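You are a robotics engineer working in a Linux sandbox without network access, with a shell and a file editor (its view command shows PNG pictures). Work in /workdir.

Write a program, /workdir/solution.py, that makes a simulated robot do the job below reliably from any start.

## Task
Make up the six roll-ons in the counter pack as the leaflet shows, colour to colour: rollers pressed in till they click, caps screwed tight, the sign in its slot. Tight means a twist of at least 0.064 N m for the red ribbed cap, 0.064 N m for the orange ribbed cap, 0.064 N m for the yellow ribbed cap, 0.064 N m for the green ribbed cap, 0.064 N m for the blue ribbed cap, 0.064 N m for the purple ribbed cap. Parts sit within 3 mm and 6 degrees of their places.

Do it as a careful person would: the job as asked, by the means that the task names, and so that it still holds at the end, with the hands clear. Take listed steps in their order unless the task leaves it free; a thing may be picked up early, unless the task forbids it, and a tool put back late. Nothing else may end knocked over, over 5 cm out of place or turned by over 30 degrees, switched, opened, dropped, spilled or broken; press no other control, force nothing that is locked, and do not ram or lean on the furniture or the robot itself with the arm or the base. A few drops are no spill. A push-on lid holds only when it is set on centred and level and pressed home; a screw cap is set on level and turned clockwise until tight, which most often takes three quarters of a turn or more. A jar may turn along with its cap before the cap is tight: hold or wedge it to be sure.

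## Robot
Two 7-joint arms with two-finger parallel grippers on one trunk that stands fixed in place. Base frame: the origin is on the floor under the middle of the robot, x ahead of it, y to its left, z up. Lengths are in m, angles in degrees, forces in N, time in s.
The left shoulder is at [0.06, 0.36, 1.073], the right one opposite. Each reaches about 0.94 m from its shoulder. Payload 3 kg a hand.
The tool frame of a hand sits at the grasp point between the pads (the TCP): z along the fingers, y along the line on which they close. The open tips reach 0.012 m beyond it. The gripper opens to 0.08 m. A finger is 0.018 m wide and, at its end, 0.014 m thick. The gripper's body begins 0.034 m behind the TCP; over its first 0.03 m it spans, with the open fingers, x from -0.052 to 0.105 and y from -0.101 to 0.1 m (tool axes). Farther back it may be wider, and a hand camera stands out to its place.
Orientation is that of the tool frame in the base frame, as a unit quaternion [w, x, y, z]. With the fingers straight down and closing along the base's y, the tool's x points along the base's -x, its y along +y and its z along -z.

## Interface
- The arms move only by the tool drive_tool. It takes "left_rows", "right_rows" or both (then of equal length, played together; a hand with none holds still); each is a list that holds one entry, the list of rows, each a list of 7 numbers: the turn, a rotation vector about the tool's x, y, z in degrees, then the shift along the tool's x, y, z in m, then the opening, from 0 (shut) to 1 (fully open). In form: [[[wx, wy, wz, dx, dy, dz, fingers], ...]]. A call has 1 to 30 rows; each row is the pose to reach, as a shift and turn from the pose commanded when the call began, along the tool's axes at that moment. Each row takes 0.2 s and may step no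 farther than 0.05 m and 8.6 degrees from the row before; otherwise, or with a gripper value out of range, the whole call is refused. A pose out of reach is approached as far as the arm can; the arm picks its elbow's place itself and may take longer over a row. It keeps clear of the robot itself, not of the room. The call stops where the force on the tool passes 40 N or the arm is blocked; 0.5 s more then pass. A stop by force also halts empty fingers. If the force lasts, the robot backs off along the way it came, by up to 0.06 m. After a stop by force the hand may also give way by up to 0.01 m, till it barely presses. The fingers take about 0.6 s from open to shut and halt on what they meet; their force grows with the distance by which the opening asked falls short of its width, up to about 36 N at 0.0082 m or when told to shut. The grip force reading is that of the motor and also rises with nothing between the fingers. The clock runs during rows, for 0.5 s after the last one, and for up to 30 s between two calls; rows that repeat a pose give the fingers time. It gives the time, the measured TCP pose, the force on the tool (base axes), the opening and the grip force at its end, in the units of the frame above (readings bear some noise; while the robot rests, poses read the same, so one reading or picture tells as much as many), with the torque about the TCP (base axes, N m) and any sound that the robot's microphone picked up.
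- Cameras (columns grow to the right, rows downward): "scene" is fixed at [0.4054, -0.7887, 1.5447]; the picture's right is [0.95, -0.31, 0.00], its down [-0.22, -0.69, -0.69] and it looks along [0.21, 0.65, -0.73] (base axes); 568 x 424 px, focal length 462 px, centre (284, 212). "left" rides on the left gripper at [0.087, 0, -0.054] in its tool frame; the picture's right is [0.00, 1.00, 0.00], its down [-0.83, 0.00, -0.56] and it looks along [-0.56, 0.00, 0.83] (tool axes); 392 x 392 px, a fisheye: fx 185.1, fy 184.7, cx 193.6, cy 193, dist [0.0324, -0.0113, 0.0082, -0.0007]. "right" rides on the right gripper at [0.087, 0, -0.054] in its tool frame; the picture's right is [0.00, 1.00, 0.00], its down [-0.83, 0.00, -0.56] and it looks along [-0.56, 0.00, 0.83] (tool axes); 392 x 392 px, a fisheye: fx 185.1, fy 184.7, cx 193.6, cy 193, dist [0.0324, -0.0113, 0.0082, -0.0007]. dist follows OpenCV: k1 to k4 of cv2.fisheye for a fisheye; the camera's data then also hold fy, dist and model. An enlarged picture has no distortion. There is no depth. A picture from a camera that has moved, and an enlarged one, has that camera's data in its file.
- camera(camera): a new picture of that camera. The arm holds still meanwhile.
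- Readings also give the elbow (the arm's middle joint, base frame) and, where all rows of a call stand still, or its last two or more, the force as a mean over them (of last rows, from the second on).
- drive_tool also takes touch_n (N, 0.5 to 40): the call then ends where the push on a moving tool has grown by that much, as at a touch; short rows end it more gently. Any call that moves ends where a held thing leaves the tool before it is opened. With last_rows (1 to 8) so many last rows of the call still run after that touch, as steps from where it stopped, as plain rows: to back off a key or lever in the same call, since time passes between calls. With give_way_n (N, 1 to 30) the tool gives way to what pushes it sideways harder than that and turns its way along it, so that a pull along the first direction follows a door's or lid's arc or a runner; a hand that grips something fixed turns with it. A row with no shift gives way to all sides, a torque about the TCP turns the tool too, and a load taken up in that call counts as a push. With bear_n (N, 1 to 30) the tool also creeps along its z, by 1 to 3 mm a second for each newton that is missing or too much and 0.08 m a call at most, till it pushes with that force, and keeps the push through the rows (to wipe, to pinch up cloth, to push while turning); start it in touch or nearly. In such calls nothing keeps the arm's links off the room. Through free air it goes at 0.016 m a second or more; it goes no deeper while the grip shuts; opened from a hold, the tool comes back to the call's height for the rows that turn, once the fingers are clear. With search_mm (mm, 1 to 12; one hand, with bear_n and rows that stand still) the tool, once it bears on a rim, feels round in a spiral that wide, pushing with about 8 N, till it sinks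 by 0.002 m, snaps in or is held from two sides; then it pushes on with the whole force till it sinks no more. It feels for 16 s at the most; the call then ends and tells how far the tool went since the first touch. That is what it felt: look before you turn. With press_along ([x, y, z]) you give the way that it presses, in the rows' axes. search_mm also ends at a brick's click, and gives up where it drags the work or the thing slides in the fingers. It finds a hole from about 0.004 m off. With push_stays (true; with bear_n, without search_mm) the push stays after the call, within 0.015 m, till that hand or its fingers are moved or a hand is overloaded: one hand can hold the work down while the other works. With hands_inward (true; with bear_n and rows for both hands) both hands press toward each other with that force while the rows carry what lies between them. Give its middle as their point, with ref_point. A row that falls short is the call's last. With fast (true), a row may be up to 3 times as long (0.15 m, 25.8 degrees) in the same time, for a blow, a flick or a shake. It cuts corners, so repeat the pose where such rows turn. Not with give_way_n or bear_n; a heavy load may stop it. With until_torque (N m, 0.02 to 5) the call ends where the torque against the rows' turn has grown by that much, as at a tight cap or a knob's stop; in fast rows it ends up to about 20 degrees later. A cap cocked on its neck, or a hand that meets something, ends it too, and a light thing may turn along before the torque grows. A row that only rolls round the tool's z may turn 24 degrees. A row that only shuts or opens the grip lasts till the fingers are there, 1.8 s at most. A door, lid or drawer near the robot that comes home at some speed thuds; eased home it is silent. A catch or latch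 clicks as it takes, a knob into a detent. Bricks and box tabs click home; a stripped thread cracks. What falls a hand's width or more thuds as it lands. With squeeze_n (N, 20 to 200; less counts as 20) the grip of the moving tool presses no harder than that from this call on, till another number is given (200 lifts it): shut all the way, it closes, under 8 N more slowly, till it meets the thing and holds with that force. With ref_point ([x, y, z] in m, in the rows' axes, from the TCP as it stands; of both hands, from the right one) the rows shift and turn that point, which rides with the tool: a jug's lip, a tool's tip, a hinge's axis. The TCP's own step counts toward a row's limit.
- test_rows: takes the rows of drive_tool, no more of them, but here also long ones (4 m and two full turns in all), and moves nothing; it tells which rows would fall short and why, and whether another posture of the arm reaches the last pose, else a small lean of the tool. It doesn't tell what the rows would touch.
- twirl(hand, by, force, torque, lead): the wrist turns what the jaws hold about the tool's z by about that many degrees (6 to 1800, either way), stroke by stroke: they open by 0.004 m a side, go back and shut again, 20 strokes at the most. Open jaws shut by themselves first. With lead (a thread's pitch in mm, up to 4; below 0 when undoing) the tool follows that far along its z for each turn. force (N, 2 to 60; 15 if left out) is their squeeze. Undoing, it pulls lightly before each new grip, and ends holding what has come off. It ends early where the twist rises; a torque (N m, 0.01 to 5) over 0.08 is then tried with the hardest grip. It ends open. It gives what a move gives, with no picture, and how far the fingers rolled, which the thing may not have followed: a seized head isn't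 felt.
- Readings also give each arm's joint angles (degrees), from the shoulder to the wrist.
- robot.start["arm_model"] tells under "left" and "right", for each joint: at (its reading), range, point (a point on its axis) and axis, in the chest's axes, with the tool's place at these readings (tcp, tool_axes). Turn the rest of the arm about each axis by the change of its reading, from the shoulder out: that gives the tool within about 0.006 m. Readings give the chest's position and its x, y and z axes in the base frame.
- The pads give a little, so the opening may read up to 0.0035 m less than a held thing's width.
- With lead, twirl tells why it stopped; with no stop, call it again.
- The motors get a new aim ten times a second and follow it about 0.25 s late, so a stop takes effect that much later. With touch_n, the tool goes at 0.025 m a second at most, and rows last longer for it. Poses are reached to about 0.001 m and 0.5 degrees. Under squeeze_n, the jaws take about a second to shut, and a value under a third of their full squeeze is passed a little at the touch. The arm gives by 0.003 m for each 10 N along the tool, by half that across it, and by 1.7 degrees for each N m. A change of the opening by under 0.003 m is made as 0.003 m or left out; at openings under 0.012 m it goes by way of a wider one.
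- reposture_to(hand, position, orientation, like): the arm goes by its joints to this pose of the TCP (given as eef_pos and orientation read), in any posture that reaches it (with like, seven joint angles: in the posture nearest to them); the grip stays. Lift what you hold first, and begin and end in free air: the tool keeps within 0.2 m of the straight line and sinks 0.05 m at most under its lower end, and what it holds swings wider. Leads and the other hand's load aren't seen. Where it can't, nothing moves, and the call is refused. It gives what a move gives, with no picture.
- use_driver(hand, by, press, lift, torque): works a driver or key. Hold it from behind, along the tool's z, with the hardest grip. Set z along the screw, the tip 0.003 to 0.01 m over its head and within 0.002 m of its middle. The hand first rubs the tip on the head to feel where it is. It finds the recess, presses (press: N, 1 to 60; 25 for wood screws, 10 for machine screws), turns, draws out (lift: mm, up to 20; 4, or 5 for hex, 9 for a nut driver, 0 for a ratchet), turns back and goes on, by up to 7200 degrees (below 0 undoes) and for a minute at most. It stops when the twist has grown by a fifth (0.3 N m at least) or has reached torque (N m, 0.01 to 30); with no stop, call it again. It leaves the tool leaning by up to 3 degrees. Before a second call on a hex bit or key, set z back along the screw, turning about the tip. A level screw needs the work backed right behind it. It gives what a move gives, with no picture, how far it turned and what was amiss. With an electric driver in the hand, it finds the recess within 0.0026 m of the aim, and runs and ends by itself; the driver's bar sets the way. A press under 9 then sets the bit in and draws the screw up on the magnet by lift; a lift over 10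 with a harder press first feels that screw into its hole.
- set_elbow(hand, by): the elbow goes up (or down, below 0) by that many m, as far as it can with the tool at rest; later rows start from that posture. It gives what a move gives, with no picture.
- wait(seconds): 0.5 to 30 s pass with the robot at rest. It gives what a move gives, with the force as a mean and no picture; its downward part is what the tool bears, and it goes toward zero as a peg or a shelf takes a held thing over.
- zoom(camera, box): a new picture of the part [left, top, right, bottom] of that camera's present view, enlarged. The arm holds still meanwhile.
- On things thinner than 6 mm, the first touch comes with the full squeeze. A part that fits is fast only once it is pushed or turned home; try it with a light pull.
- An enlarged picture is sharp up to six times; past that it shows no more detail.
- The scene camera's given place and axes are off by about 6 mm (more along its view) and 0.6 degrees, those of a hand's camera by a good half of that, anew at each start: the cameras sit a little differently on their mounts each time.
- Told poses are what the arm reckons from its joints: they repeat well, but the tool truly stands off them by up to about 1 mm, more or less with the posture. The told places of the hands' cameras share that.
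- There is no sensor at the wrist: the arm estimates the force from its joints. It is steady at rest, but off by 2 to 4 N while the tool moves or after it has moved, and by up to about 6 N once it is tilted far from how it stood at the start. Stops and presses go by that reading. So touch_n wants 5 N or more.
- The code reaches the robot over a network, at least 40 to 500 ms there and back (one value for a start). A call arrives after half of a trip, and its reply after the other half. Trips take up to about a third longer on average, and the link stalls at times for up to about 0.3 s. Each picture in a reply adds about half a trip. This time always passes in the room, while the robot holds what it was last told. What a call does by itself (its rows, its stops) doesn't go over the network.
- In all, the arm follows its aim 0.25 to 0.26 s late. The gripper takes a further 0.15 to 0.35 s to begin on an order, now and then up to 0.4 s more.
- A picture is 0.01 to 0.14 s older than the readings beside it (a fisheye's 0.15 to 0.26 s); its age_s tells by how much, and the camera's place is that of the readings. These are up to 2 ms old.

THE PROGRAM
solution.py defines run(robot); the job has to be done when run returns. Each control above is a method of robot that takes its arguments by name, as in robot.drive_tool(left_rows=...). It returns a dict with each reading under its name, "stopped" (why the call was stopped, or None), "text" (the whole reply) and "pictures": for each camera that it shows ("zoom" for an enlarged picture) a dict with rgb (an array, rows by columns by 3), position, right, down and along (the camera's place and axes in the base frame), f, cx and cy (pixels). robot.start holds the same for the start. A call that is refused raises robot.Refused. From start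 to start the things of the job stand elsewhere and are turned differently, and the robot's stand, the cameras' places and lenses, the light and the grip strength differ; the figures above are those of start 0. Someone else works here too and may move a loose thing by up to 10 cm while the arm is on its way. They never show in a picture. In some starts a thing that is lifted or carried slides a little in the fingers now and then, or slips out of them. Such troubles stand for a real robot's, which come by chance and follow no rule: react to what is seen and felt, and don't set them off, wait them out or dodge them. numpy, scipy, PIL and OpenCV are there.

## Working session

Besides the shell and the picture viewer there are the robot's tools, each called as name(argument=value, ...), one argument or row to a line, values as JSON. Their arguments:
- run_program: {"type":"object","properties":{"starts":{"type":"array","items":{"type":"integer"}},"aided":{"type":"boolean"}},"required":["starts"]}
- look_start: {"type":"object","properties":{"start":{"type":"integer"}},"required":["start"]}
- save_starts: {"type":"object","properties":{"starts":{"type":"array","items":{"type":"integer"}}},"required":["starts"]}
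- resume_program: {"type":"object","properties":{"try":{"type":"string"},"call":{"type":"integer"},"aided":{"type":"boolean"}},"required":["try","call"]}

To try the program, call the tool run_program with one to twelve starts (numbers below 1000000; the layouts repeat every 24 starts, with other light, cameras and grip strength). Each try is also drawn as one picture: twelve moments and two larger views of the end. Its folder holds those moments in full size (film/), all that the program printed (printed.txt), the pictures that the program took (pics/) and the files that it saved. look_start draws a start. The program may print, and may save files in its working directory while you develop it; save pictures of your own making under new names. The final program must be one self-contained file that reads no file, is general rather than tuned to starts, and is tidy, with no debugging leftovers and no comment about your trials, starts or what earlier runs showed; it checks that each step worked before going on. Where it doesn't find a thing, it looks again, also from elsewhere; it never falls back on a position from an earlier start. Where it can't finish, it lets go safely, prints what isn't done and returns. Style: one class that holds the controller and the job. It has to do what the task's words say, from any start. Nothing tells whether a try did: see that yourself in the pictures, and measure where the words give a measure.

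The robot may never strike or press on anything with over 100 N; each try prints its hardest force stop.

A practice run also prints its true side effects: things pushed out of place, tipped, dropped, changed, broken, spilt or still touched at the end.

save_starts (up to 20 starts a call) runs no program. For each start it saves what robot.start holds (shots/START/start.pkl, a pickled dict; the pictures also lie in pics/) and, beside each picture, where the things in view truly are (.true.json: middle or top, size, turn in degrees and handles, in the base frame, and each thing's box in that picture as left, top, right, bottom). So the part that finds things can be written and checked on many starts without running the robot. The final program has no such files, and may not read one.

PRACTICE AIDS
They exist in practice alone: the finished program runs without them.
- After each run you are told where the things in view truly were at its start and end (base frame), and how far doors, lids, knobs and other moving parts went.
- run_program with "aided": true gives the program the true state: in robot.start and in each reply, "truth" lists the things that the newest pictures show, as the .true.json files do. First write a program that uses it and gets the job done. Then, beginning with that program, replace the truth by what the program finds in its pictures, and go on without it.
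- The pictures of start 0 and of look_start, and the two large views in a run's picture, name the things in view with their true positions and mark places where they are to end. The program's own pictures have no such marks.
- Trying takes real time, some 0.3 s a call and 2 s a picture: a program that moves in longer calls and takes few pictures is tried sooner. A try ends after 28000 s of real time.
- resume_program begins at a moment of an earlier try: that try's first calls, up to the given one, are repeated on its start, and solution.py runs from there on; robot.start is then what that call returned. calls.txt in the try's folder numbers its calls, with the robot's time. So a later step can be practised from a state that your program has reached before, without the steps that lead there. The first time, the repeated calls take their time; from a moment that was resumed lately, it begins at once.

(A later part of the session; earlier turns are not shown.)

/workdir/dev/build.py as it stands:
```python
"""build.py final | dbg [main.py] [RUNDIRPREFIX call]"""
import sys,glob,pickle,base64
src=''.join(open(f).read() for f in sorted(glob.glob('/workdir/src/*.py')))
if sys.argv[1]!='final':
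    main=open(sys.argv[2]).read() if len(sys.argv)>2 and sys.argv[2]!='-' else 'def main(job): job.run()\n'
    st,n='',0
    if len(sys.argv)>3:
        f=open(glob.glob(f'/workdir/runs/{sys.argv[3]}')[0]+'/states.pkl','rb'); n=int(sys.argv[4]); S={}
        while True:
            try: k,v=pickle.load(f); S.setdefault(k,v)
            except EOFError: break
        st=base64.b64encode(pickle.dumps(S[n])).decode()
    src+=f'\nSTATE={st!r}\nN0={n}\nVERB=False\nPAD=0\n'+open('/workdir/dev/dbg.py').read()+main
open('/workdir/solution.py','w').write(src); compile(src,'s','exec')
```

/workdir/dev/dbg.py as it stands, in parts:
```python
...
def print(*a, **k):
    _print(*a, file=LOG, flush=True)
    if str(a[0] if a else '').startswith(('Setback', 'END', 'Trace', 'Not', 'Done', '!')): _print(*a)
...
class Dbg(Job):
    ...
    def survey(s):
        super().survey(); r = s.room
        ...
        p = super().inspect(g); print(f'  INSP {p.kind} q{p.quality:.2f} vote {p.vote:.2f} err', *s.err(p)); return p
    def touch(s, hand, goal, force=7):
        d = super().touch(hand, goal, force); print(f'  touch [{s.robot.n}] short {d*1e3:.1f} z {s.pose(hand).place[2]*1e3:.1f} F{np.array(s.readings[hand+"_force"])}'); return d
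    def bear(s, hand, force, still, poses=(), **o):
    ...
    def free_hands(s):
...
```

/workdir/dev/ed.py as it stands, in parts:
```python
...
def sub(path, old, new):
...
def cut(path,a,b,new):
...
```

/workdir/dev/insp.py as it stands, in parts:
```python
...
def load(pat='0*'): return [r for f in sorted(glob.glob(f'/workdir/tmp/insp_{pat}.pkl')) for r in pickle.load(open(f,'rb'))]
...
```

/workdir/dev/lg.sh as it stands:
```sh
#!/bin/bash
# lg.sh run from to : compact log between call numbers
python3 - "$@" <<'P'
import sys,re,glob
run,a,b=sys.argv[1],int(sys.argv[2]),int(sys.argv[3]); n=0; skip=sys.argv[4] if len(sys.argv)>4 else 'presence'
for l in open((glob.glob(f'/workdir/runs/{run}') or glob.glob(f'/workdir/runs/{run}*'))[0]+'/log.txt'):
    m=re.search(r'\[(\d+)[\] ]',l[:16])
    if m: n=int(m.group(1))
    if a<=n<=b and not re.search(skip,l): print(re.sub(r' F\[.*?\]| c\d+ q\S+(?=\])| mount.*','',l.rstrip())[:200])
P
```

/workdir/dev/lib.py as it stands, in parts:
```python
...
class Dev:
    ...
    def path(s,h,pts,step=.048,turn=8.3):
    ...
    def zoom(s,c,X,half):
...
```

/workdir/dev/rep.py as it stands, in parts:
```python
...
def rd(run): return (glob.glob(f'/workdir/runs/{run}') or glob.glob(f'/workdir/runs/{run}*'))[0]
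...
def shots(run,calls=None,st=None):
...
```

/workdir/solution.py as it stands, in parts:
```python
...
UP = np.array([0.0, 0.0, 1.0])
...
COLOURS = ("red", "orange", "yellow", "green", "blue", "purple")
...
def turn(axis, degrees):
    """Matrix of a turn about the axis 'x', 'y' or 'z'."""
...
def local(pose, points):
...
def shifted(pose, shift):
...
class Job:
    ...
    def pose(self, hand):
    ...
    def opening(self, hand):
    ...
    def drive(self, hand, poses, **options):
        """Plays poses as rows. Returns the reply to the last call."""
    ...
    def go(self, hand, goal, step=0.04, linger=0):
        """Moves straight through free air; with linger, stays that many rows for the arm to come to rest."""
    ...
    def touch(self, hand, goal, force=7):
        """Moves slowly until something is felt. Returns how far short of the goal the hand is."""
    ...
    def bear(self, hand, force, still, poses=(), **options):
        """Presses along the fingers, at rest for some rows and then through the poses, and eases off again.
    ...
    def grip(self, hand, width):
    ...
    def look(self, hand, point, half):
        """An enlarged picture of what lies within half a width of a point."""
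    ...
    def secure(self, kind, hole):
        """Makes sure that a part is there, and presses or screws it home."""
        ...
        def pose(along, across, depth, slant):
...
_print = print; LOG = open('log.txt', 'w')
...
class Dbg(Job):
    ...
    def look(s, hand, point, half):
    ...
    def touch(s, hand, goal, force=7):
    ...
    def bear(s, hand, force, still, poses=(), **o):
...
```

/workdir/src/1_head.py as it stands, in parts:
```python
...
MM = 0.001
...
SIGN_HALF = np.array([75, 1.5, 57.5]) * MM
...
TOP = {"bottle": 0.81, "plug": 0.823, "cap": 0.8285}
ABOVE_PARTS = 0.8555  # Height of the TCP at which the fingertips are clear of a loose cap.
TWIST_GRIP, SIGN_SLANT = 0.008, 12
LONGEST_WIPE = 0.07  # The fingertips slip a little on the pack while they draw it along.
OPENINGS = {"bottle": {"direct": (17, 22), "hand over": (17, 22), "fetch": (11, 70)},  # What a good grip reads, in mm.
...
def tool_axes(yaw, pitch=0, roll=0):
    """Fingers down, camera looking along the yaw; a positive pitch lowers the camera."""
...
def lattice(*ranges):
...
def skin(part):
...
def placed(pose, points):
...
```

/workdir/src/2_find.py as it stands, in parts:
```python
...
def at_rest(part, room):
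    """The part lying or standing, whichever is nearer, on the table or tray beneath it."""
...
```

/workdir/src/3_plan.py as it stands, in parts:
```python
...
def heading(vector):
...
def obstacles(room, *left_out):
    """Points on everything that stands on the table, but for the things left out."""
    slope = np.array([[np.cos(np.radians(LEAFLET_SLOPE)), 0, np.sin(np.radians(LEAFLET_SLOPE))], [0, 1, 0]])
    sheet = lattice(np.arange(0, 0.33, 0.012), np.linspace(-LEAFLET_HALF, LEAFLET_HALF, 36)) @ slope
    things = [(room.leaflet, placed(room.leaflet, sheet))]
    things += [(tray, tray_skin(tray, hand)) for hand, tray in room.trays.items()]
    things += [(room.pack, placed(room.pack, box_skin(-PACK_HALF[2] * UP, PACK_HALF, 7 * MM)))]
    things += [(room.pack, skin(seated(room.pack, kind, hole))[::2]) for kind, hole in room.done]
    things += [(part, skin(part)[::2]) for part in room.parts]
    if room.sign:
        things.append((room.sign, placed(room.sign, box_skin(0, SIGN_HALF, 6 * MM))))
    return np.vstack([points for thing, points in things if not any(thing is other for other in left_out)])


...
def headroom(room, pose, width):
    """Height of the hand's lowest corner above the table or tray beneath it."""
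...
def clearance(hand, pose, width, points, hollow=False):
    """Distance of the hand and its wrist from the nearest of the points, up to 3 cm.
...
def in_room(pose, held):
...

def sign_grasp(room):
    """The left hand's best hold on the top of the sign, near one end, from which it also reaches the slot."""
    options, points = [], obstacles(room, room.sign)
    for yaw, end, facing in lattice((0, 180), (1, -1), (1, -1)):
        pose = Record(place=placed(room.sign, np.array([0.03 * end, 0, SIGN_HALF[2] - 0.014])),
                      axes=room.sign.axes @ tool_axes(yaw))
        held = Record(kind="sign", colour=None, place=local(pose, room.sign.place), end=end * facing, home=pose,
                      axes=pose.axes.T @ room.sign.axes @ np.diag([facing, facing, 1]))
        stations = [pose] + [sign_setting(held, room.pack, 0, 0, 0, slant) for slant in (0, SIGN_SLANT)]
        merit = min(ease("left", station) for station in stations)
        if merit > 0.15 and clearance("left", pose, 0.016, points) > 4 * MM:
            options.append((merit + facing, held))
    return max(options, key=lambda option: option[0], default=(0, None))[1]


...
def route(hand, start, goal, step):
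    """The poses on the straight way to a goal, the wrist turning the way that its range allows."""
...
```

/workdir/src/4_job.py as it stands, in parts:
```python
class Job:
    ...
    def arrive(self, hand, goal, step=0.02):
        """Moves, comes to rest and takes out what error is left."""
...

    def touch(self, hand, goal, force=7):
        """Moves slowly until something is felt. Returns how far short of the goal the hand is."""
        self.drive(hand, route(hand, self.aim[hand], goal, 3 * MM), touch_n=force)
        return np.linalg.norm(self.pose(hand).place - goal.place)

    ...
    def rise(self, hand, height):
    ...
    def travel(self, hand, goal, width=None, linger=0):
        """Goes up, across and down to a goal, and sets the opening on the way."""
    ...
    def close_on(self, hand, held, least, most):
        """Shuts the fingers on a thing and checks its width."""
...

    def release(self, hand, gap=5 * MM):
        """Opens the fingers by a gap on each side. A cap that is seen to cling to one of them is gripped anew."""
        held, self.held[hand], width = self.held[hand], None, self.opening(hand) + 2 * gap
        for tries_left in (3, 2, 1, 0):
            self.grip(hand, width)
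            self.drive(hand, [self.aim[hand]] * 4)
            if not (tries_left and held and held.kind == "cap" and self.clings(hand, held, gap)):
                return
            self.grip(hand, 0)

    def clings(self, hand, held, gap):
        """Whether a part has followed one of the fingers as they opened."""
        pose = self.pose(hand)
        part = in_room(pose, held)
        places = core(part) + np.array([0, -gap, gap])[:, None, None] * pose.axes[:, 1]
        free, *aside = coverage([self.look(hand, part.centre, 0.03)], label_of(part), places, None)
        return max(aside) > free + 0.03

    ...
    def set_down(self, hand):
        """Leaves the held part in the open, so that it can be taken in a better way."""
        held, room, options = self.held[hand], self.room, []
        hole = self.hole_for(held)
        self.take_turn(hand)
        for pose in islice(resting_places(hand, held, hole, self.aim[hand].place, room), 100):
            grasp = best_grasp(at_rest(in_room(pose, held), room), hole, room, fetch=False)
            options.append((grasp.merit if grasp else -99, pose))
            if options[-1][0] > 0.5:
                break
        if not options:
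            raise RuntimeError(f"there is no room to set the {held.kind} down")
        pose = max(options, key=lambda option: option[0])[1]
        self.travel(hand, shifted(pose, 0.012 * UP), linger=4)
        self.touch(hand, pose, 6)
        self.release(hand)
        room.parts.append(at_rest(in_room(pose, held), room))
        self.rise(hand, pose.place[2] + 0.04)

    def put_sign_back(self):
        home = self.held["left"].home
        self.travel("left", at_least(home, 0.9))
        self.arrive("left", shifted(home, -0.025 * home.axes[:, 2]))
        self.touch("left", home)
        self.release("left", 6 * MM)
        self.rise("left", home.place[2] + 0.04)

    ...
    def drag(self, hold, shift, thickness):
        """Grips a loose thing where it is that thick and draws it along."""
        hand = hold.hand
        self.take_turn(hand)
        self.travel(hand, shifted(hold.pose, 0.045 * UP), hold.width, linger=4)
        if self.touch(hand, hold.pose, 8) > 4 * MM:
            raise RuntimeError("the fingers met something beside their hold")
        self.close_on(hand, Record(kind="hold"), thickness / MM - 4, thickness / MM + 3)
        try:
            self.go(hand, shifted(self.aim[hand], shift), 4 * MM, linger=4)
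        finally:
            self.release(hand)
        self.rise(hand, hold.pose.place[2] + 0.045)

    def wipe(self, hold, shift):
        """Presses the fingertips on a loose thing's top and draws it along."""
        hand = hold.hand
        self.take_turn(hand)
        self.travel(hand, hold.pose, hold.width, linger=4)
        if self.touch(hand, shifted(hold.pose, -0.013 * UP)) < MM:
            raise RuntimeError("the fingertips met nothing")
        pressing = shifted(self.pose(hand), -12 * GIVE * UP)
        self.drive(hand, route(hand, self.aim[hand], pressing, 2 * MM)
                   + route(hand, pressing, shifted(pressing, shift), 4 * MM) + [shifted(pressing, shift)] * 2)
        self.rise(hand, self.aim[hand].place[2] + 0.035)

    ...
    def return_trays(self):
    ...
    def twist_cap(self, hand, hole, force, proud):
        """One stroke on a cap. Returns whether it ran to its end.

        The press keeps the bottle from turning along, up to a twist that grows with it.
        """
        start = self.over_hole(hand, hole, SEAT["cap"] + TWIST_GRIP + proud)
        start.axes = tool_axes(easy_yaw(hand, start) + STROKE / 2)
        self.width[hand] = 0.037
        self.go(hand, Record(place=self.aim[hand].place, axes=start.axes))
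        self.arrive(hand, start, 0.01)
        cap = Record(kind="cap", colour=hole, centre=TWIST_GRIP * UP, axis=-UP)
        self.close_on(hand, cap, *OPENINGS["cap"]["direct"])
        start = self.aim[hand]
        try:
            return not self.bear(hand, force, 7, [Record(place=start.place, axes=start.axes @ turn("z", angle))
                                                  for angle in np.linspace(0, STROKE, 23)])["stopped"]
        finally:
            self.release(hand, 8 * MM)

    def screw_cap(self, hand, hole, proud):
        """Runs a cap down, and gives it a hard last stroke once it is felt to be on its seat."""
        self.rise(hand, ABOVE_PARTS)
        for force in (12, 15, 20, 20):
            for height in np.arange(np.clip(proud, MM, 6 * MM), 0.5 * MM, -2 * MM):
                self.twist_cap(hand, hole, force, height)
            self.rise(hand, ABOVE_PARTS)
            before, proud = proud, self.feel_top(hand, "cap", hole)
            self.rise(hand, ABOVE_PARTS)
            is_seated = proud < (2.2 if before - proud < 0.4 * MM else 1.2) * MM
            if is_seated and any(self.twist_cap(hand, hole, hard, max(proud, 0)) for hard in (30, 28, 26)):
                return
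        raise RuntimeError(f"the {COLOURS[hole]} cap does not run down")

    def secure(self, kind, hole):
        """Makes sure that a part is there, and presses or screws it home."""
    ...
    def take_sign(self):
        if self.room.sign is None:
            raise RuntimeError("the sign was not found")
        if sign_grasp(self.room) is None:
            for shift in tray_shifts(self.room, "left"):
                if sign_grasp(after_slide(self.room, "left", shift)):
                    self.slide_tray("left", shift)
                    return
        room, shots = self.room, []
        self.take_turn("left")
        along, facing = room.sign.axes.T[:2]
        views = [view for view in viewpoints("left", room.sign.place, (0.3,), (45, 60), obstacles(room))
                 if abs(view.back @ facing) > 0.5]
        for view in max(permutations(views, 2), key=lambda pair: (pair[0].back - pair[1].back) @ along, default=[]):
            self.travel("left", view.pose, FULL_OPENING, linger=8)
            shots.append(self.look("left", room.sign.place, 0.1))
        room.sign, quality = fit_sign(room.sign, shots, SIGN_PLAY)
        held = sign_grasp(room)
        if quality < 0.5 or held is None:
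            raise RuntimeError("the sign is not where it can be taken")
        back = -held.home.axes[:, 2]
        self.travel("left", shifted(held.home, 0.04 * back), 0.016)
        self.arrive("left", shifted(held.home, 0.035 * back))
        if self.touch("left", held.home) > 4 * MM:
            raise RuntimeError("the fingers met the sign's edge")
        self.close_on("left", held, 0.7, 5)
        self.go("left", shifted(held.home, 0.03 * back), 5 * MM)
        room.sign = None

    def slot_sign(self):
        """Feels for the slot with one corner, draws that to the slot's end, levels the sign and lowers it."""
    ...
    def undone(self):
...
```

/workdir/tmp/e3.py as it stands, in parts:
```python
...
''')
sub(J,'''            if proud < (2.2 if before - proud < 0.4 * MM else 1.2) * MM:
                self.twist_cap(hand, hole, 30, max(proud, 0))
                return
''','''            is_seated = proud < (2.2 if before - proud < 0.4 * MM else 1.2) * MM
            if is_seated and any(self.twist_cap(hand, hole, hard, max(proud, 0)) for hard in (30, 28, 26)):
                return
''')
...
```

```bash
cd /workdir && cat > dev/t64.py <<'P'
from rep import *
def loadall(p):
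    f=open(p,'rb'); out=[]
    while True:
        try: out.append(pickle.load(f))
        except EOFError: return out
d=rd(sys.argv[1]); last=None
for x in loadall(d+'/shots.pkl'):
    if int(sys.argv[3])<=x[0]<=int(sys.argv[4]):
        T=[(t['centre'],t['tilt']) for t in x[4] if sys.argv[2] in t['name']]
        if T and T!=last: print(x[0],T); last=T
P
cd dev; python3 t64.py 046_start39 "purple slim" 280 700; ./lg.sh 046_start39 300 640 'sight|grip|secure' | head -60; sed -n '300,318p' ../runs/046_start39/calls.txt | tr '\n' ';'
```

```text
280 [([0.702, 0.58, 0.772], 0)]
302 [([0.628, 0.091, 0.869], 1)]
312 [([0.629, 0.094, 0.87], 4)]
323 [([0.618, 0.295, 1.07], 9)]
330 [([0.747, 0.201, 1.061], 7)]
338 [([0.839, 0.35, 1.058], 11)]
345 [([0.737, 0.472, 1.079], 6)]
354 [([0.43, 0.429, 1.065], 4)]
369 [([0.43, 0.429, 1.065], 3)]
384 [([0.765, 0.476, 0.91], 5)]
386 [([0.672, 0.49, 0.896], 12)]
392 [([0.779, 0.525, 0.756], 90)]
636 [([0.793, 0.221, 0.75], 90)]
668 [([0.629, 0.094, 0.869], 1)]
678 [([0.628, 0.095, 0.778], 0)]
*[300 t636] put_in left 5
  touch [306] short 9.4 z 793.4
  touch [317] short 0.9 z 816.6
Setback: there is no bottle at the purple hole.
*[317 t674] free_hands
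[321 t683] survey
  survey pack err [ 0.2 -0.6] -0.1 sign True b4:70 c1:87 c4:87 b2:64 b3:64 c5:80 c2:78 c0:72 p:69 p:68 c3:65 b5:33 p:52 p:47 p:45 p:44
*[381 t754] advance bottle
  INSP bottle q0.79 vote 1.00 err [-0.1  0.1  0. ] tilt 0 (est 0)
[386 t795] pick left direct m1.0 bottle2 [743.1 518.9 778. ] yaw32 lean0
Setback: the bottle has moved.
*[392 t806] free_hands
[396 t815] survey
  survey pack err [ 0.2 -0.5] -0.1 sign True b4:76 b2:75 c1:87 c4:86 b3:62 c5:80 c2:79 c0:72 b5:52 c3:69 p:67 p:65 p:50 p:46 p:46 p:43
*[456 t888] advance bottle
  INSP bottle q0.83 vote 1.00 err [ 0.8 -0.5  0.1] tilt 90 (est 90)
[462 t930] pick left hand over m1.0 bottle2 [752.2 594.5 749.9] yaw100 lean0
  touch [469] short 0.1 z 753.9
*[471 t947] hand_over left
  touch [482] short 0.4 z 835.2
*[490 t992] put_in right 2
  touch [496] short 8.5 z 792.5
  touch [507] short 6.0 z 822.0
*[508 t1031] advance bottle
  INSP bottle q0.62 vote 1.00 err [ 0.5 -0.3  0. ] tilt 0 (est 0)
[515 t1051] pick left direct m-0.0 bottle3 [804.5 425.3 778. ] yaw-125 lean12
  touch [522] short 0.7 z 791.7
*[524 t1068] put_in left 3
  touch [532] short 7.6 z 791.6
  touch [543] short 6.3 z 822.3
*[544 t1113] advance bottle
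  INSP bottle q0.76 vote 1.00 err [ 1.4 -0.7  1.1] tilt 76 (est 74)
[549 t1127] pick left fetch m0.4 bottle4 [777.6 271.7 755.9] yaw-32 lean0
  touch [555] short 0.4 z 754.3
[557 t1144] set_down left
  touch [560] short 0.4 z 755.6
*[563 t1156] advance bottle
  INSP bottle q0.56 vote 1.00 err [ 1.8 -0.3  0.1] tilt 90 (est 90)
[568 t1168] pick left hand over m1.0 bottle4 [791.2 221.3 749.9] yaw-115 lean0
  touch [573] short 0.9 z 754.3
*[575 t1180] hand_over left
  touch [586] short 0.9 z 835.7
*[593 t1222] put_in right 4
  touch [599] short 10.6 z 794.6
  touch [610] short 6.1 z 822.1
*[611 t1261] advance bottle
[611 t1261] make_room  -2.733333333333288
  INSP bottle q0.71 vote 1.00 err [0.8 0.3 0.1] tilt 90 (est 90)
[618 t1292] pick left fetch m-2.7 bottle5 [778.2 524.7 755.9] yaw43 lean0
  touch [625] short 0.3 z 764.2
[627 t1312] set_down left
  touch [631] short 0.4 z 758.9
*[634 t1324] advance bottle
  INSP bottle q0.56 vote 1.00 err [0.4 0.4 0.1] tilt 90 (est 90)
[638 t1334] pick left hand over m1.0 bottle5 [792.6 220.6 749.9] yaw77 lean0
300 635.8 s drive_tool;301 642.1 s drive_tool;302 642.4 s zoom;303 645.5 s drive_tool;304 647.8 s drive_tool;305 650.0 s drive_tool;306 653.2 s drive_tool;307 654.4 s drive_tool;308 656.0 s drive_tool;309 657.2 s drive_tool;310 658.2 s drive_tool;311 661.1 s drive_tool;312 661.4 s zoom;313 664.1 s drive_tool;314 666.3 s drive_tool;315 668.5 s drive_tool;316 669.9 s drive_tool;317 673.5 s drive_tool;318 675.4 s drive_tool;
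```

```bash
cd /workdir; grep -h "clings" runs/04[346]_*/log.txt | grep -c True;  grep -h "clings" runs/04[346]_*/log.txt | grep -c False; grep "clings" runs/04[346]_*/log.txt | grep -E "True|^[^ ]*:!" | head; cat dev/m2.py; cat dev/ed.py; ls dev/m*.py
cat > dev/m20.py <<'P'
def main(job):
    job.readings.update(job.robot.start)
    h='left'; job.aim[h]=job.pose(h); P=job.pose(h)
    def tell(tag):
        p=job.look(h,job.pose(h).place-0.01*UP,0.04)
        T=[t for t in job.robot.truth if 'purple slim' in t['name']][0]
        _print(tag,'op %.1f'%(job.opening(h)*1e3),'rel',local(job.pose(h),np.array(T['centre']))*1e3,T['tilt'],T['yaw'],'z',T['centre'][2],'F',np.array(job.readings[h+'_force']))
    job.held[h]=None; job.width[h]=0
    w=job.opening(h)+.01
    job.grip(h,w); job.drive(h,[job.aim[h]]*4); tell('open')
    job.grip(h,0); tell('shut')
    job.grip(h,w); job.drive(h,[job.aim[h]]*4); tell('open2')
    job.go(h,shifted(P,.01*UP),linger=4); tell('up10')
    job.go(h,P,linger=4); tell('down')
    job.touch(h,shifted(P,-.005*UP),15); tell('push')
    job.go(h,shifted(P,.01*UP),linger=4); tell('up10')
P
python3 dev/build.py dbg dev/m20.py '046_start39' 300 && sed -i 's/^N0=300/N0=306/' solution.py
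```

```text
79
1162
runs/043_start0/log.txt:!  clings [873] True true y 6.6
runs/043_start0/log.txt:!  clings [1131] True true y None
runs/043_start1/log.txt:!  clings [886] True true y None
runs/043_start1/log.txt:!  clings [890] True true y None
runs/043_start1/log.txt:!  clings [1160] True true y -6.8
runs/043_start1/log.txt:!  clings [1183] True true y None
runs/043_start1/log.txt:!  clings [1187] True true y None
runs/043_start1/log.txt:!  clings [1191] True true y None
runs/043_start13/log.txt:!  clings [775] False true y 4.0
runs/043_start13/log.txt:!  clings [1412] True true y None
def main(job):
    job.readings.update(job.robot.wait(seconds=0.5))
    if not isinstance(job.tray_homes,dict) or any(isinstance(v,Record) for v in job.tray_homes.values()): job.tray_homes={}
    try:
        while job.advance_job(): job.steps_left-=1
        job.survey(); job.return_trays(); job.free_hands(); print('! undone',job.undone())
    except RuntimeError as e: print('Setback',e); job.run()
H,F,P,J=[f'/workdir/src/{n}.py' for n in ('1_head','2_find','3_plan','4_job')]; D='/workdir/dev/dbg.py'
def sub(path, old, new):
    s=open(path).read(); assert s.count(old)==1, (s.count(old), path, old[:70])
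    open(path,'w').write(s.replace(old,new))
def cut(path,a,b,new):
    s=open(path).read(); assert s.count(a)==1,(s.count(a),a); i=s.index(a); j=s.index(b,i+1) if b else len(s); open(path,'w').write(s[:i]+new+s[j:])
dev/m1.py
dev/m2.py
dev/m3.py
dev/m4.py
dev/mc.py
```

resume_program(
  try="046_start39",
  call=306,
  aided=true,
)

```text
start 39: the program ran to its end; ended at 670 s after 16 calls; force stops 1, the hardest at 40 N; side effects: ro bottle purple is still touched; picture: runs/047_start39/film.png
truly, at the start (base frame, m): counter pack middle [0.783, 0.155, 0.755], turned -174.0 degrees; red slim bottle middle [0.614, 0.497, 0.778], turned 46.0 degrees; orange slim bottle middle [0.629, 0.418, 0.778], turned -111.0 degrees; yellow slim bottle middle [0.743, 0.519, 0.778], turned -127.0 degrees; green slim bottle middle [0.805, 0.425, 0.778], turned 173.0 degrees; blue slim bottle middle [0.779, 0.271, 0.757], turned -15.0 degrees; purple slim bottle middle [0.702, 0.58, 0.772], turned -150.0 degrees; black sign middle [0.839, 0.422, 0.805], turned -84.0 degrees; roller plug middle [0.735, -0.077, 0.753], turned -29.0 degrees; red ribbed cap middle [0.652, -0.14, 0.757], turned 154.0 degrees; roller plug middle [0.792, -0.14, 0.753], turned 83.0 degrees; orange ribbed cap middle [0.815, -0.22, 0.757], turned 96.0 degrees; roller plug middle [0.652, -0.29, 0.753], turned 20.0 degrees; yellow ribbed cap middle [0.857, -0.163, 0.757], turned -175.0 degrees; roller plug middle [0.603, -0.244, 0.747], turned -71.0 degrees; green ribbed cap middle [0.92, -0.224, 0.751], turned -15.0 degrees
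truly, at the end (base frame, m): counter pack middle [0.695, 0.063, 0.755], turned -175.0 degrees; red slim bottle middle [0.758, 0.054, 0.778], turned -104.0 degrees; orange slim bottle middle [0.696, 0.049, 0.778], turned 100.0 degrees; yellow slim bottle middle [0.743, 0.519, 0.778], turned -127.0 degrees; green slim bottle middle [0.805, 0.425, 0.778], turned 173.0 degrees; blue slim bottle middle [0.779, 0.271, 0.757], turned -15.0 degrees; purple slim bottle middle [0.63, 0.095, 0.788], turned 61.0 degrees; black sign middle [0.839, 0.422, 0.805], turned -84.0 degrees; roller plug middle [0.735, -0.077, 0.753], turned -29.0 degrees; red ribbed cap middle [0.652, -0.14, 0.757], turned 154.0 degrees; roller plug middle [0.792, -0.14, 0.753], turned 83.0 degrees; orange ribbed cap middle [0.815, -0.22, 0.757], turned 96.0 degrees; roller plug middle [0.652, -0.29, 0.753], turned 20.0 degrees; yellow ribbed cap middle [0.857, -0.163, 0.757], turned -175.0 degrees; roller plug middle [0.603, -0.244, 0.747], turned -71.0 degrees; green ribbed cap middle [0.92, -0.224, 0.751], turned -15.0 degrees
open op 29.0 rel [-0.5 -3.1 14.3] 4 61.0 z 0.779 F [ 0.6 -1.5  0.6]
shut op 19.2 rel [-0.3  0.4 15.4] 1 62.0 z 0.778 F [ 1.1 -2.2  0.5]
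open2 op 29.0 rel [-0.6 -3.1 14.4] 5 61.0 z 0.779 F [ 1.2 -2.1  0.1]
up10 op 29.0 rel [-1.  -3.3 14.8] 4 61.0 z 0.788 F [ 2.1  0.4 -3.1]
down op 29.0 rel [-0.9 -3.5 15. ] 4 62.0 z 0.779 F [-0.9  2.4 -2.2]
push op 29.0 rel [-1.  -3.4 15.2] 4 61.0 z 0.778 F [-2.1  0.7  6.7]
up10 op 29.0 rel [-0.3 -4.2 15. ] 4 61.0 z 0.788 F [-0.4  0.3 -1.2]
END 322 calls t 669.6 cpu 1 done 2 fast 2 sign False
```

```bash
cd /workdir && grep "clings" runs/04[346]_*/log.txt | python3 -c "
import sys,re,collections
runs=collections.Counter(); k=0; prev=None; ys=[]
for l in sys.stdin:
    t='] True' in l; y=l.split('true y')[1].strip()
    if t: k+=1; ys.append(y)
    if not t or k==3:
        if k: runs[k]+=1
        k=0
print(runs); print(' '.join(y for y in ys if y!='None'))
"; grep "clings" runs/04[346]_*/log.txt | grep "!" | grep False; python3 - <<'P'
import glob,cv2,numpy as np
F=sorted(glob.glob('/workdir/runs/047_start39/pics/*zoom.png'))[-7:]
cv2.imwrite('/workdir/tmp/a.png',np.hstack([cv2.resize(cv2.imread(f),(500,500),interpolation=cv2.INTER_CUBIC) for f in (F[0],F[1],F[3])]))
P
```

```text
Counter({1: 30, 3: 13, 2: 5})
6.6 -6.8 7.0 -4.7 2.4 -4.7 6.8 4.9 -4.9 4.2 -2.9 -1.6 -2.7 1.9 1.9 -6.7 -5.1 2.0 2.0 -7.4 -1.0 5.0 6.6 -2.3 1.2 1.3 -7.6 -7.4 -7.5 0.7 -2.2 -3.2 4.8 -4.6 0.4 4.4 3.5 3.2 7.2 -4.9 -6.6 4.9 2.9
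runs/043_start13/log.txt:!  clings [775] False true y 4.0
```

View /workdir/tmp/a.png

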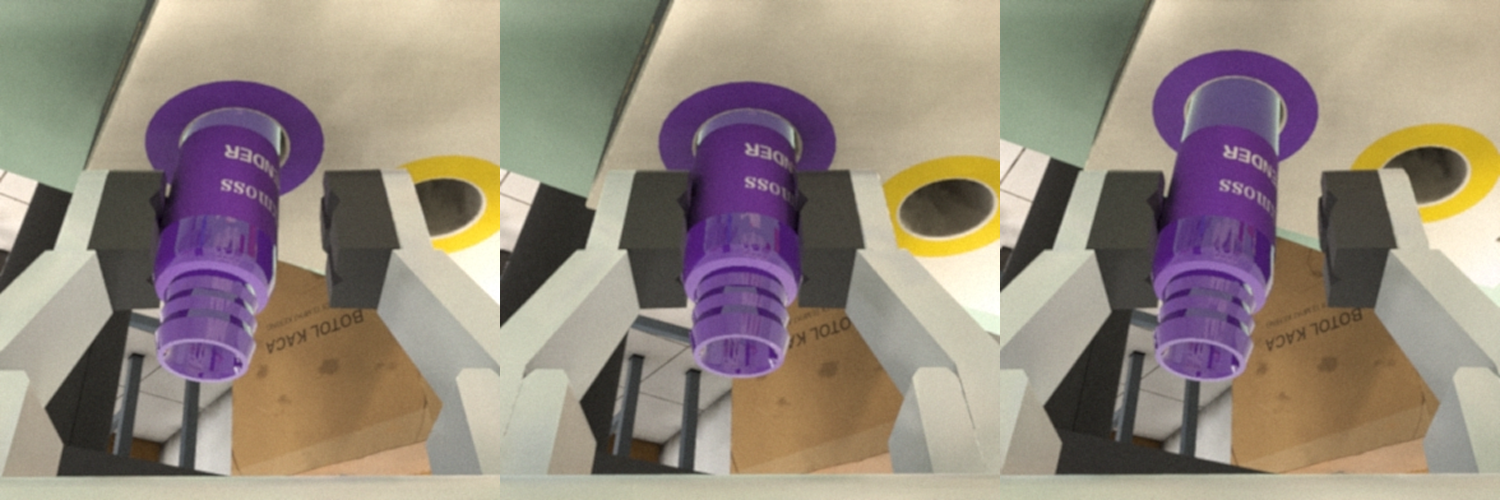

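```bash
cd /workdir && cat > dev/m20.py <<'P'
def main(job):
    job.readings.update(job.robot.start)
    h='left'; job.aim[h]=job.pose(h); P=job.pose(h)
    def tell(tag):
        p=job.look(h,job.pose(h).place-0.01*UP,0.04)
        T=[t for t in job.robot.truth if 'purple slim' in t['name']][0]
        _print(tag,'op %.1f'%(job.opening(h)*1e3),'rel',local(job.pose(h),np.array(T['centre']))*1e3,T['tilt'],T['yaw'],'at',T['centre'],'F',np.array(job.readings[h+'_force']))
        return T['centre'][2]
    def free(tag):
        tell(tag); job.go(h,shifted(P,.008*UP),linger=4); z=tell('   up')
        if z<.781: raise Exception('FREE after '+tag)
        job.go(h,P,linger=4)
    job.held[h]=None; job.width[h]=0
    w=job.opening(h)+.01
    job.grip(h,w); job.drive(h,[job.aim[h]]*4)
    def wig(ax,a):
        job.drive(h,[Record(place=P.place,axes=P.axes@turn(ax,d)) for d in (a/2,a,a,0,-a,-a,0,0)])
    for name in ORDER:
        if name=='dwell': job.robot.wait(seconds=10)
        if name=='pitch': wig('y',8)
        if name=='roll': wig('x',6)
        if name=='yaw': job.drive(h,[Record(place=P.place,axes=P.axes@turn('z',d)) for d in (20,40,20,0,-20,-40,-20,0)])
        if name=='press': job.bear(h,25,8)
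        if name=='presstwist': job.bear(h,20,6,[Record(place=P.place,axes=P.axes@turn('z',d)) for d in (10,20,30,20,10,0)])
        if name=='wide': job.grip(h,w+.02); job.drive(h,[job.aim[h]]*4); tell('wide'); job.grip(h,w)
        free(name)
ORDER=['dwell','yaw','pitch','roll','press','presstwist','wide']
P
python3 dev/build.py dbg dev/m20.py '046_start39' 300 && sed -i 's/^N0=300/N0=306/' solution.py
```

```text
(no output)
```

resume_program(
  try="046_start39",
  call=306,
  aided=true,
)

```text
start 39: the program ran to its end; ended at 691 s after 21 calls; force stops 0; side effects: none; picture: runs/048_start39/film.png
truly, at the start (base frame, m): counter pack middle [0.783, 0.155, 0.755], turned -174.0 degrees; red slim bottle middle [0.614, 0.497, 0.778], turned 46.0 degrees; orange slim bottle middle [0.629, 0.418, 0.778], turned -111.0 degrees; yellow slim bottle middle [0.743, 0.519, 0.778], turned -127.0 degrees; green slim bottle middle [0.805, 0.425, 0.778], turned 173.0 degrees; blue slim bottle middle [0.779, 0.271, 0.757], turned -15.0 degrees; purple slim bottle middle [0.702, 0.58, 0.772], turned -150.0 degrees; black sign middle [0.839, 0.422, 0.805], turned -84.0 degrees; roller plug middle [0.735, -0.077, 0.753], turned -29.0 degrees; red ribbed cap middle [0.652, -0.14, 0.757], turned 154.0 degrees; roller plug middle [0.792, -0.14, 0.753], turned 83.0 degrees; orange ribbed cap middle [0.815, -0.22, 0.757], turned 96.0 degrees; roller plug middle [0.652, -0.29, 0.753], turned 20.0 degrees; yellow ribbed cap middle [0.857, -0.163, 0.757], turned -175.0 degrees; roller plug middle [0.603, -0.244, 0.747], turned -71.0 degrees; green ribbed cap middle [0.92, -0.224, 0.751], turned -15.0 degrees
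truly, at the end (base frame, m): counter pack middle [0.695, 0.062, 0.755], turned -175.0 degrees; red slim bottle middle [0.758, 0.054, 0.778], turned -104.0 degrees; orange slim bottle middle [0.696, 0.049, 0.778], turned 100.0 degrees; yellow slim bottle middle [0.743, 0.519, 0.778], turned -127.0 degrees; green slim bottle middle [0.805, 0.425, 0.778], turned 173.0 degrees; blue slim bottle middle [0.779, 0.271, 0.757], turned -15.0 degrees; purple slim bottle middle [0.63, 0.092, 0.778], turned 61.0 degrees; black sign middle [0.839, 0.422, 0.805], turned -84.0 degrees; roller plug middle [0.735, -0.077, 0.753], turned -29.0 degrees; red ribbed cap middle [0.652, -0.14, 0.757], turned 154.0 degrees; roller plug middle [0.792, -0.14, 0.753], turned 83.0 degrees; orange ribbed cap middle [0.815, -0.22, 0.757], turned 96.0 degrees; roller plug middle [0.652, -0.29, 0.753], turned 20.0 degrees; yellow ribbed cap middle [0.857, -0.163, 0.757], turned -175.0 degrees; roller plug middle [0.603, -0.244, 0.747], turned -71.0 degrees; green ribbed cap middle [0.92, -0.224, 0.751], turned -15.0 degrees
dwell op 29.0 rel [-0.5 -3.1 14.3] 4 62.0 at [0.63, 0.094, 0.779] F [ 0.8 -1.1  0.9]
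   up op 29.0 rel [-0.7 -3.3 15.3] 4 62.0 at [0.63, 0.094, 0.786] F [-1.2  0.5 -1.9]
yaw op 29.0 rel [-0.8 -4.5 14.6] 4 62.0 at [0.629, 0.095, 0.779] F [-2.6 -1.4 -1.2]
   up op 29.0 rel [-0.7 -4.1 14.4] 4 62.0 at [0.629, 0.095, 0.787] F [-2.9 -2.9 -1.7]
pitch op 29.0 rel [-1.3 -4.3 15.3] 3 61.0 at [0.629, 0.094, 0.778] F [-1.9  0.4 -0.9]
   up op 29.0 rel [-1.2 -4.3 14.3] 4 61.0 at [0.629, 0.095, 0.787] F [-0.4  0.  -1.5]
roll op 29.0 rel [-1.4 -0.9 15.2] 0 61.0 at [0.63, 0.092, 0.778] F [-0.1  0.5 -0.7]
   up op 29.0 rel [-1.7 -1.1 23.2] 0 61.0 at [0.63, 0.092, 0.778] F [ 0.6 -0.1 -2. ]
Trace FREE after roll
END 327 calls t 690.1 cpu 1 done 2 fast 2 sign False
```

```bash
cd /workdir; grep "clings" runs/04[346]_*/log.txt | grep True | grep -E "y -?[4-9]" | sed 's/log.txt:!* *clings//' | tr '\n' ';' | sed 's/runs\///g; s/True true//g'
```

```text
043_start0/ [873]  y 6.6;043_start1/ [1160]  y -6.8;043_start6/ [986]  y 7.0;043_start8/ [1265]  y -4.7;043_start8/ [1273]  y -4.7;044_start10/ [1143]  y 6.8;044_start10/ [1717]  y 4.9;044_start10/ [1721]  y -4.9;044_start10/ [1725]  y 4.2;044_start20/ [1096]  y -6.7;044_start20/ [1340]  y -5.1;044_start21/ [860]  y -7.4;044_start7/ [1151]  y 5.0;046_start24/ [1564]  y 6.6;046_start28/ [1336]  y -7.6;046_start29/ [1447]  y -7.4;046_start29/ [1567]  y -7.5;046_start30/ [1148]  y 4.8;046_start33/ [1046]  y -4.6;046_start33/ [1054]  y 4.4;046_start39/ [1430]  y 7.2;046_start39/ [1740]  y -4.9;046_start41/ [1314]  y -6.6;046_start46/ [1213]  y 4.9;
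```

```bash
cd /workdir && cp -r src tmp/src_046 && cat > tmp/e.py <<'P'
import sys; sys.path.insert(0,'/workdir/dev')
from ed import *
sub(H,'TWIST_GRIP, SIGN_SLANT = 0.008, 12\n','TWIST_GRIP, SIGN_SLANT, ROCKING = 0.008, 12, 7\n')
sub(P,'''    things = [(room.leaflet, placed(room.leaflet, sheet))]
''','''    side_table = lattice(np.arange(room.front, 1.05, 0.02), room.sides[1:], np.arange(0.76, 0.91, 0.02))
    things = [(room.leaflet, placed(room.leaflet, sheet)), (room.sides, side_table)]
''')
sub(P,'"""Points on everything that stands on the table, but for the things left out."""','"""Points on everything that stands on the table or beside it, but for the things left out."""')
cut(P,'def sign_grasp(room):','        stations = [pose]','''def straightened(sign):
    """The sign stood upright about its foot, where its holder has play to both sides."""
    return Record(place=sign.place + (SIGN_HALF[2] - 0.007) * (UP - sign.axes[:, 2]),
                  axes=turn("z", heading(sign.axes[:, 0])))


def sign_grasp(room):
    """The left hand's best hold on the top of the sign, near one end, from which it also reaches the slot."""
    options, points = [], obstacles(room, room.sign)
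    for yaw, end, facing in lattice((0, 180), (1, -1), (1, -1)):
        pose, home = (Record(place=placed(sign, np.array([0.03 * end, 0, SIGN_HALF[2] - 0.014])),
                             axes=sign.axes @ tool_axes(yaw)) for sign in (room.sign, straightened(room.sign)))
        held = Record(kind="sign", colour=None, place=local(pose, room.sign.place), end=end * facing,
                      axes=pose.axes.T @ room.sign.axes @ np.diag([facing, facing, 1]), pose=pose, home=home)
''')
cut(J,'        back = -held.home.axes[:, 2]','        room.sign = None','''        back = -held.pose.axes[:, 2]
        self.travel("left", shifted(held.pose, 0.04 * back), 0.016)
        self.arrive("left", shifted(held.pose, 0.035 * back))
        if self.touch("left", held.pose) > 4 * MM:
            raise RuntimeError("the fingers met the sign's edge")
        self.close_on("left", held, 0.7, 5)
        self.go("left", held.home, 2 * MM)
        self.go("left", shifted(held.home, 0.03 * UP), 3 * MM)
''')
sub(J,'shifted(home, -0.025 * home.axes[:, 2])','shifted(home, 0.025 * UP)')
sub(J,'''    def touch(self, hand, goal, force=7):''','''    def touch(self, hand, goal, force=7, step=3 * MM):''')
sub(J,'route(hand, self.aim[hand], goal, 3 * MM), touch_n=force)','route(hand, self.aim[hand], goal, step), touch_n=force)')
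sub(J,'''        try:
            self.go(hand, shifted(self.aim[hand], shift), 4 * MM, linger=4)
        finally:
            self.release(hand)
''','''        self.touch(hand, shifted(self.aim[hand], shift), 15, 2 * MM)
        self.release(hand)
''')
sub(J,'''        self.drive(hand, route(hand, self.aim[hand], pressing, 2 * MM)
                   + route(hand, pressing, shifted(pressing, shift), 4 * MM) + [shifted(pressing, shift)] * 2)
''','''        self.drive(hand, route(hand, self.aim[hand], pressing, 2 * MM))
        self.touch(hand, shifted(pressing, shift), 15, 2 * MM)
''')
cut(J,'    def release(self, hand, gap','    def clings(','''    def release(self, hand, gap=5 * MM, rock=False):
        """Opens the fingers by a gap on each side. A cap that is seen to cling to one of them is gripped anew."""
        held, self.held[hand], width = self.held[hand], None, self.opening(hand) + 2 * gap
        for tries_left in (3, 2, 1, 0):
            self.grip(hand, width)
            self.drive(hand, [self.aim[hand]] * 2 + (self.rocking(hand) if rock else []) + [self.aim[hand]] * 2)
            if not (tries_left and held and held.kind == "cap" and self.clings(hand, held, gap)):
                return
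            self.grip(hand, 0)

    def rocking(self, hand):
        """Poses that rock the open hand both ways, where there is room: that pries off a part that clings."""
        middle, width, points, poses = self.aim[hand], self.width[hand], obstacles(self.room), []
        for angle in (ROCKING, -ROCKING):
            pose = Record(place=middle.place, axes=middle.axes @ turn("x", angle))
            if min(headroom(self.room, pose, width), clearance(hand, pose, width, points, hollow=True)) > MM:
                poses += [pose, pose, pose, middle]
        return poses

    def withdraw(self, hand, height):
        """Rises from a part that was let go, and shuts the fingers to be sure that it has not come along."""
        down = self.aim[hand]
        for _ in range(4):
            self.rise(hand, height)
            if self.grip(hand, 0) < 3 * MM:
                return
            self.touch(hand, down)
            self.release(hand, rock=True)
        raise RuntimeError("a part clings to a finger")

''')
sub(J,'''        self.release(hand)
        room.parts.append(at_rest(in_room(pose, held), room))
        self.rise(hand, pose.place[2] + 0.04)
''','''        self.release(hand)
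        self.withdraw(hand, max(pose.place[2] + 0.04, skin(in_room(pose, held))[:, 2].max() + 0.025))
        room.parts.append(at_rest(in_room(pose, held), room))
''')
sub(J,'''                self.release(hand)
                self.done.append((kind, hole))
                self.rise(hand, goal.place[2] + 0.03)
''','''                self.release(hand, rock=True)
                self.withdraw(hand, max(goal.place[2] + 0.03, TOP[kind] + 0.022))
                self.done.append((kind, hole))
''')
sub(J,'self.release(hand, 8 * MM)','self.release(hand, 8 * MM, rock=True)')
sub(J,'''                self.twist_cap(hand, hole, force, height)
            self.rise(hand, ABOVE_PARTS)
''','''                self.twist_cap(hand, hole, force, height)
            self.withdraw(hand, ABOVE_PARTS)
''')
sub(J,'''for hard in (30, 28, 26)):
                return
''','''for hard in (30, 28, 26)):
                self.withdraw(hand, ABOVE_PARTS)
                return
            self.withdraw(hand, ABOVE_PARTS)
''')
sub(D,'''    def touch(s, hand, goal, force=7):
        d = super().touch(hand, goal, force);''','''    def rocking(s, hand):
        r = super().rocking(hand)
        if len(r) < 8: print('  rocking', len(r) // 4)
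        return r
    def touch(s, hand, goal, *a):
        import inspect as I
        if I.stack()[1].function == 'withdraw': print('! came along', s.robot.n, s.opening(hand))
        d = super().touch(hand, goal, *a);''')
P
python3 tmp/e.py && sed -n '/def screw_cap/,/def secure/p' src/4_job.py
```

```text
    def screw_cap(self, hand, hole, proud):
        """Runs a cap down, and gives it a hard last stroke once it is felt to be on its seat."""
        self.rise(hand, ABOVE_PARTS)
        for force in (12, 15, 20, 20):
            for height in np.arange(np.clip(proud, MM, 6 * MM), 0.5 * MM, -2 * MM):
                self.twist_cap(hand, hole, force, height)
            self.withdraw(hand, ABOVE_PARTS)
            before, proud = proud, self.feel_top(hand, "cap", hole)
            self.rise(hand, ABOVE_PARTS)
            is_seated = proud < (2.2 if before - proud < 0.4 * MM else 1.2) * MM
            if is_seated and any(self.twist_cap(hand, hole, hard, max(proud, 0)) for hard in (30, 28, 26)):
                self.withdraw(hand, ABOVE_PARTS)
                return
            self.withdraw(hand, ABOVE_PARTS)
        raise RuntimeError(f"the {COLOURS[hole]} cap does not run down")

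    def secure(self, kind, hole):
```

```bash
cd /workdir && cat > tmp/e.py <<'P'
import sys; sys.path.insert(0,'/workdir/dev')
from ed import *
cut(J,'            is_seated = proud < (2.2','        raise RuntimeError(f"the {COLOURS[hole]} cap does not run down")','''            if proud < (2.2 if before - proud < 0.4 * MM else 1.2) * MM:
                is_tight = any(self.twist_cap(hand, hole, hard, max(proud, 0)) for hard in (30, 28, 26))
                self.withdraw(hand, ABOVE_PARTS)
                if is_tight:
                    return
''')
sub(J,'''        self.release(hand)
        self.rise(hand, hold.pose.place[2] + 0.045)
''','''        self.release(hand, rock=True)
        self.withdraw(hand, hold.pose.place[2] + 0.05)
''')
P
python3 tmp/e.py; cat > dev/m21.py <<'P'
def main(job):
    job.readings.update(job.robot.start); h='left'; job.aim[h]=job.pose(h)
    job.release(h, rock=True); job.withdraw(h,.832); job.done.append(('bottle',5)); job.secure('bottle',5)
P
python3 dev/build.py dbg dev/m21.py '046_start39' 300 && sed -i 's/^N0=300/N0=306/' solution.py
```

```text
(no output)
```

resume_program(
  try="046_start39",
  call=306,
  aided=true,
)

```text
start 39: the program ran to its end; ended at 678 s after 13 calls; force stops 0; side effects: none; picture: runs/049_start39/film.png
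truly, at the start (base frame, m): counter pack middle [0.783, 0.155, 0.755], turned -174.0 degrees; red slim bottle middle [0.614, 0.497, 0.778], turned 46.0 degrees; orange slim bottle middle [0.629, 0.418, 0.778], turned -111.0 degrees; yellow slim bottle middle [0.743, 0.519, 0.778], turned -127.0 degrees; green slim bottle middle [0.805, 0.425, 0.778], turned 173.0 degrees; blue slim bottle middle [0.779, 0.271, 0.757], turned -15.0 degrees; purple slim bottle middle [0.702, 0.58, 0.772], turned -150.0 degrees; black sign middle [0.839, 0.422, 0.805], turned -84.0 degrees; roller plug middle [0.735, -0.077, 0.753], turned -29.0 degrees; red ribbed cap middle [0.652, -0.14, 0.757], turned 154.0 degrees; roller plug middle [0.792, -0.14, 0.753], turned 83.0 degrees; orange ribbed cap middle [0.815, -0.22, 0.757], turned 96.0 degrees; roller plug middle [0.652, -0.29, 0.753], turned 20.0 degrees; yellow ribbed cap middle [0.857, -0.163, 0.757], turned -175.0 degrees; roller plug middle [0.603, -0.244, 0.747], turned -71.0 degrees; green ribbed cap middle [0.92, -0.224, 0.751], turned -15.0 degrees
truly, at the end (base frame, m): counter pack middle [0.695, 0.062, 0.755], turned -175.0 degrees; red slim bottle middle [0.758, 0.054, 0.778], turned -104.0 degrees; orange slim bottle middle [0.697, 0.048, 0.778], turned 100.0 degrees; yellow slim bottle middle [0.743, 0.519, 0.778], turned -127.0 degrees; green slim bottle middle [0.805, 0.425, 0.778], turned 173.0 degrees; blue slim bottle middle [0.779, 0.271, 0.757], turned -15.0 degrees; purple slim bottle middle [0.631, 0.092, 0.778], turned 61.0 degrees; black sign middle [0.839, 0.422, 0.805], turned -84.0 degrees; roller plug middle [0.735, -0.077, 0.753], turned -29.0 degrees; red ribbed cap middle [0.652, -0.14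, 0.757], turned 154.0 degrees; roller plug middle [0.792, -0.14, 0.753], turned 83.0 degrees; orange ribbed cap middle [0.815, -0.22, 0.757], turned 96.0 degrees; roller plug middle [0.652, -0.29, 0.753], turned 20.0 degrees; yellow ribbed cap middle [0.857, -0.163, 0.757], turned -175.0 degrees; roller plug middle [0.603, -0.244, 0.747], turned -71.0 degrees; green ribbed cap middle [0.92, -0.224, 0.751], turned -15.0 degrees
END 319 calls t 677.6 cpu 1 done 3 fast 3 sign False
```

```bash
cd /workdir && cat runs/049_start39/log.txt | cut -c1-150; cat > dev/m21.py <<'P'
def main(job):
    job.readings.update(job.robot.wait(seconds=.5))
    job.take_sign(); job.slot_sign(); job.survey(); job.return_trays(); job.free_hands(); print('! undone',job.undone(), job.room.trays['left'].place, job.tray_homes)
P
python3 dev/build.py dbg dev/m21.py '046_start35' 1634
```

```text
*[310 t660 c0 q15,-1] secure bottle 5
  sight pack err [-0.1 -0.2] -0.3 moved [-1.5  0.8] -0.1
  touch [318] short 6.3 z 822.2 F[-1.5 -1.6 -0.4]
END 319 calls t 677.6 cpu 1 done 3 fast 3 sign False
```

resume_program(
  try="046_start35",
  call=1634,
  aided=true,
)

```text
start 35: the program ran to its end; ended at 3772 s after 168 calls; force stops 0; side effects: none; picture: runs/050_start35/film.png
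truly, at the start (base frame, m): counter pack middle [0.689, 0.195, 0.755], turned -174.0 degrees; red slim bottle middle [0.784, 0.6, 0.778], turned -129.0 degrees; orange slim bottle middle [0.862, 0.399, 0.772], turned -170.0 degrees; yellow slim bottle middle [0.862, 0.452, 0.772], turned 23.0 degrees; green slim bottle middle [0.604, 0.553, 0.756], turned -174.0 degrees; blue slim bottle middle [0.758, 0.515, 0.778], turned -173.0 degrees; purple slim bottle middle [0.578, 0.346, 0.782], turned 99.0 degrees; black sign middle [0.79, 0.485, 0.805], turned -87.0 degrees; roller plug middle [0.609, -0.124, 0.753], turned -98.0 degrees; red ribbed cap middle [0.7, -0.284, 0.75], turned -131.0 degrees; roller plug middle [0.68, 0.019, 0.747], turned 123.0 degrees; orange ribbed cap middle [0.744, -0.021, 0.757], turned -105.0 degrees; roller plug middle [0.696, -0.021, 0.753], turned -1.0 degrees; yellow ribbed cap middle [0.873, -0.02, 0.75], turned -171.0 degrees; roller plug middle [0.754, 0.017, 0.747], turned 79.0 degrees; green ribbed cap middle [0.741, -0.073, 0.757], turned -43.0 degrees
truly, at the end (base frame, m): counter pack middle [0.619, 0.091, 0.755], turned -174.0 degrees; red slim bottle middle [0.682, 0.083, 0.778], turned -78.0 degrees; orange slim bottle middle [0.621, 0.077, 0.778], turned -125.0 degrees; yellow slim bottle middle [0.559, 0.07, 0.778], turned -106.0 degrees; green slim bottle middle [0.677, 0.133, 0.778], turned 174.0 degrees; blue slim bottle middle [0.615, 0.127, 0.778], turned -47.0 degrees; purple slim bottle middle [0.554, 0.12, 0.778], turned 142.0 degrees; black sign middle [0.624, 0.042, 0.807], turned -174.0 degrees; roller plug middle [0.682, 0.083, 0.813], turned 9.0 degrees; red ribbed cap middle [0.682, 0.083,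 0.814], turned 22.0 degrees; roller plug middle [0.677, 0.133, 0.813], turned 59.0 degrees; orange ribbed cap middle [0.621, 0.077, 0.814], turned 51.0 degrees; roller plug middle [0.621, 0.077, 0.813], turned 17.0 degrees; yellow ribbed cap middle [0.559, 0.07, 0.814], turned 56.0 degrees; roller plug middle [0.615, 0.127, 0.813], turned 10.0 degrees; green ribbed cap middle [0.677, 0.133, 0.814], turned 54.0 degrees
! undone [] [0.7 0.5 0. ] {'left': array([0.7, 0.5, 0. ])}
END 1802 calls t 3771.7 cpu 12 done 18 fast 18 sign True
```

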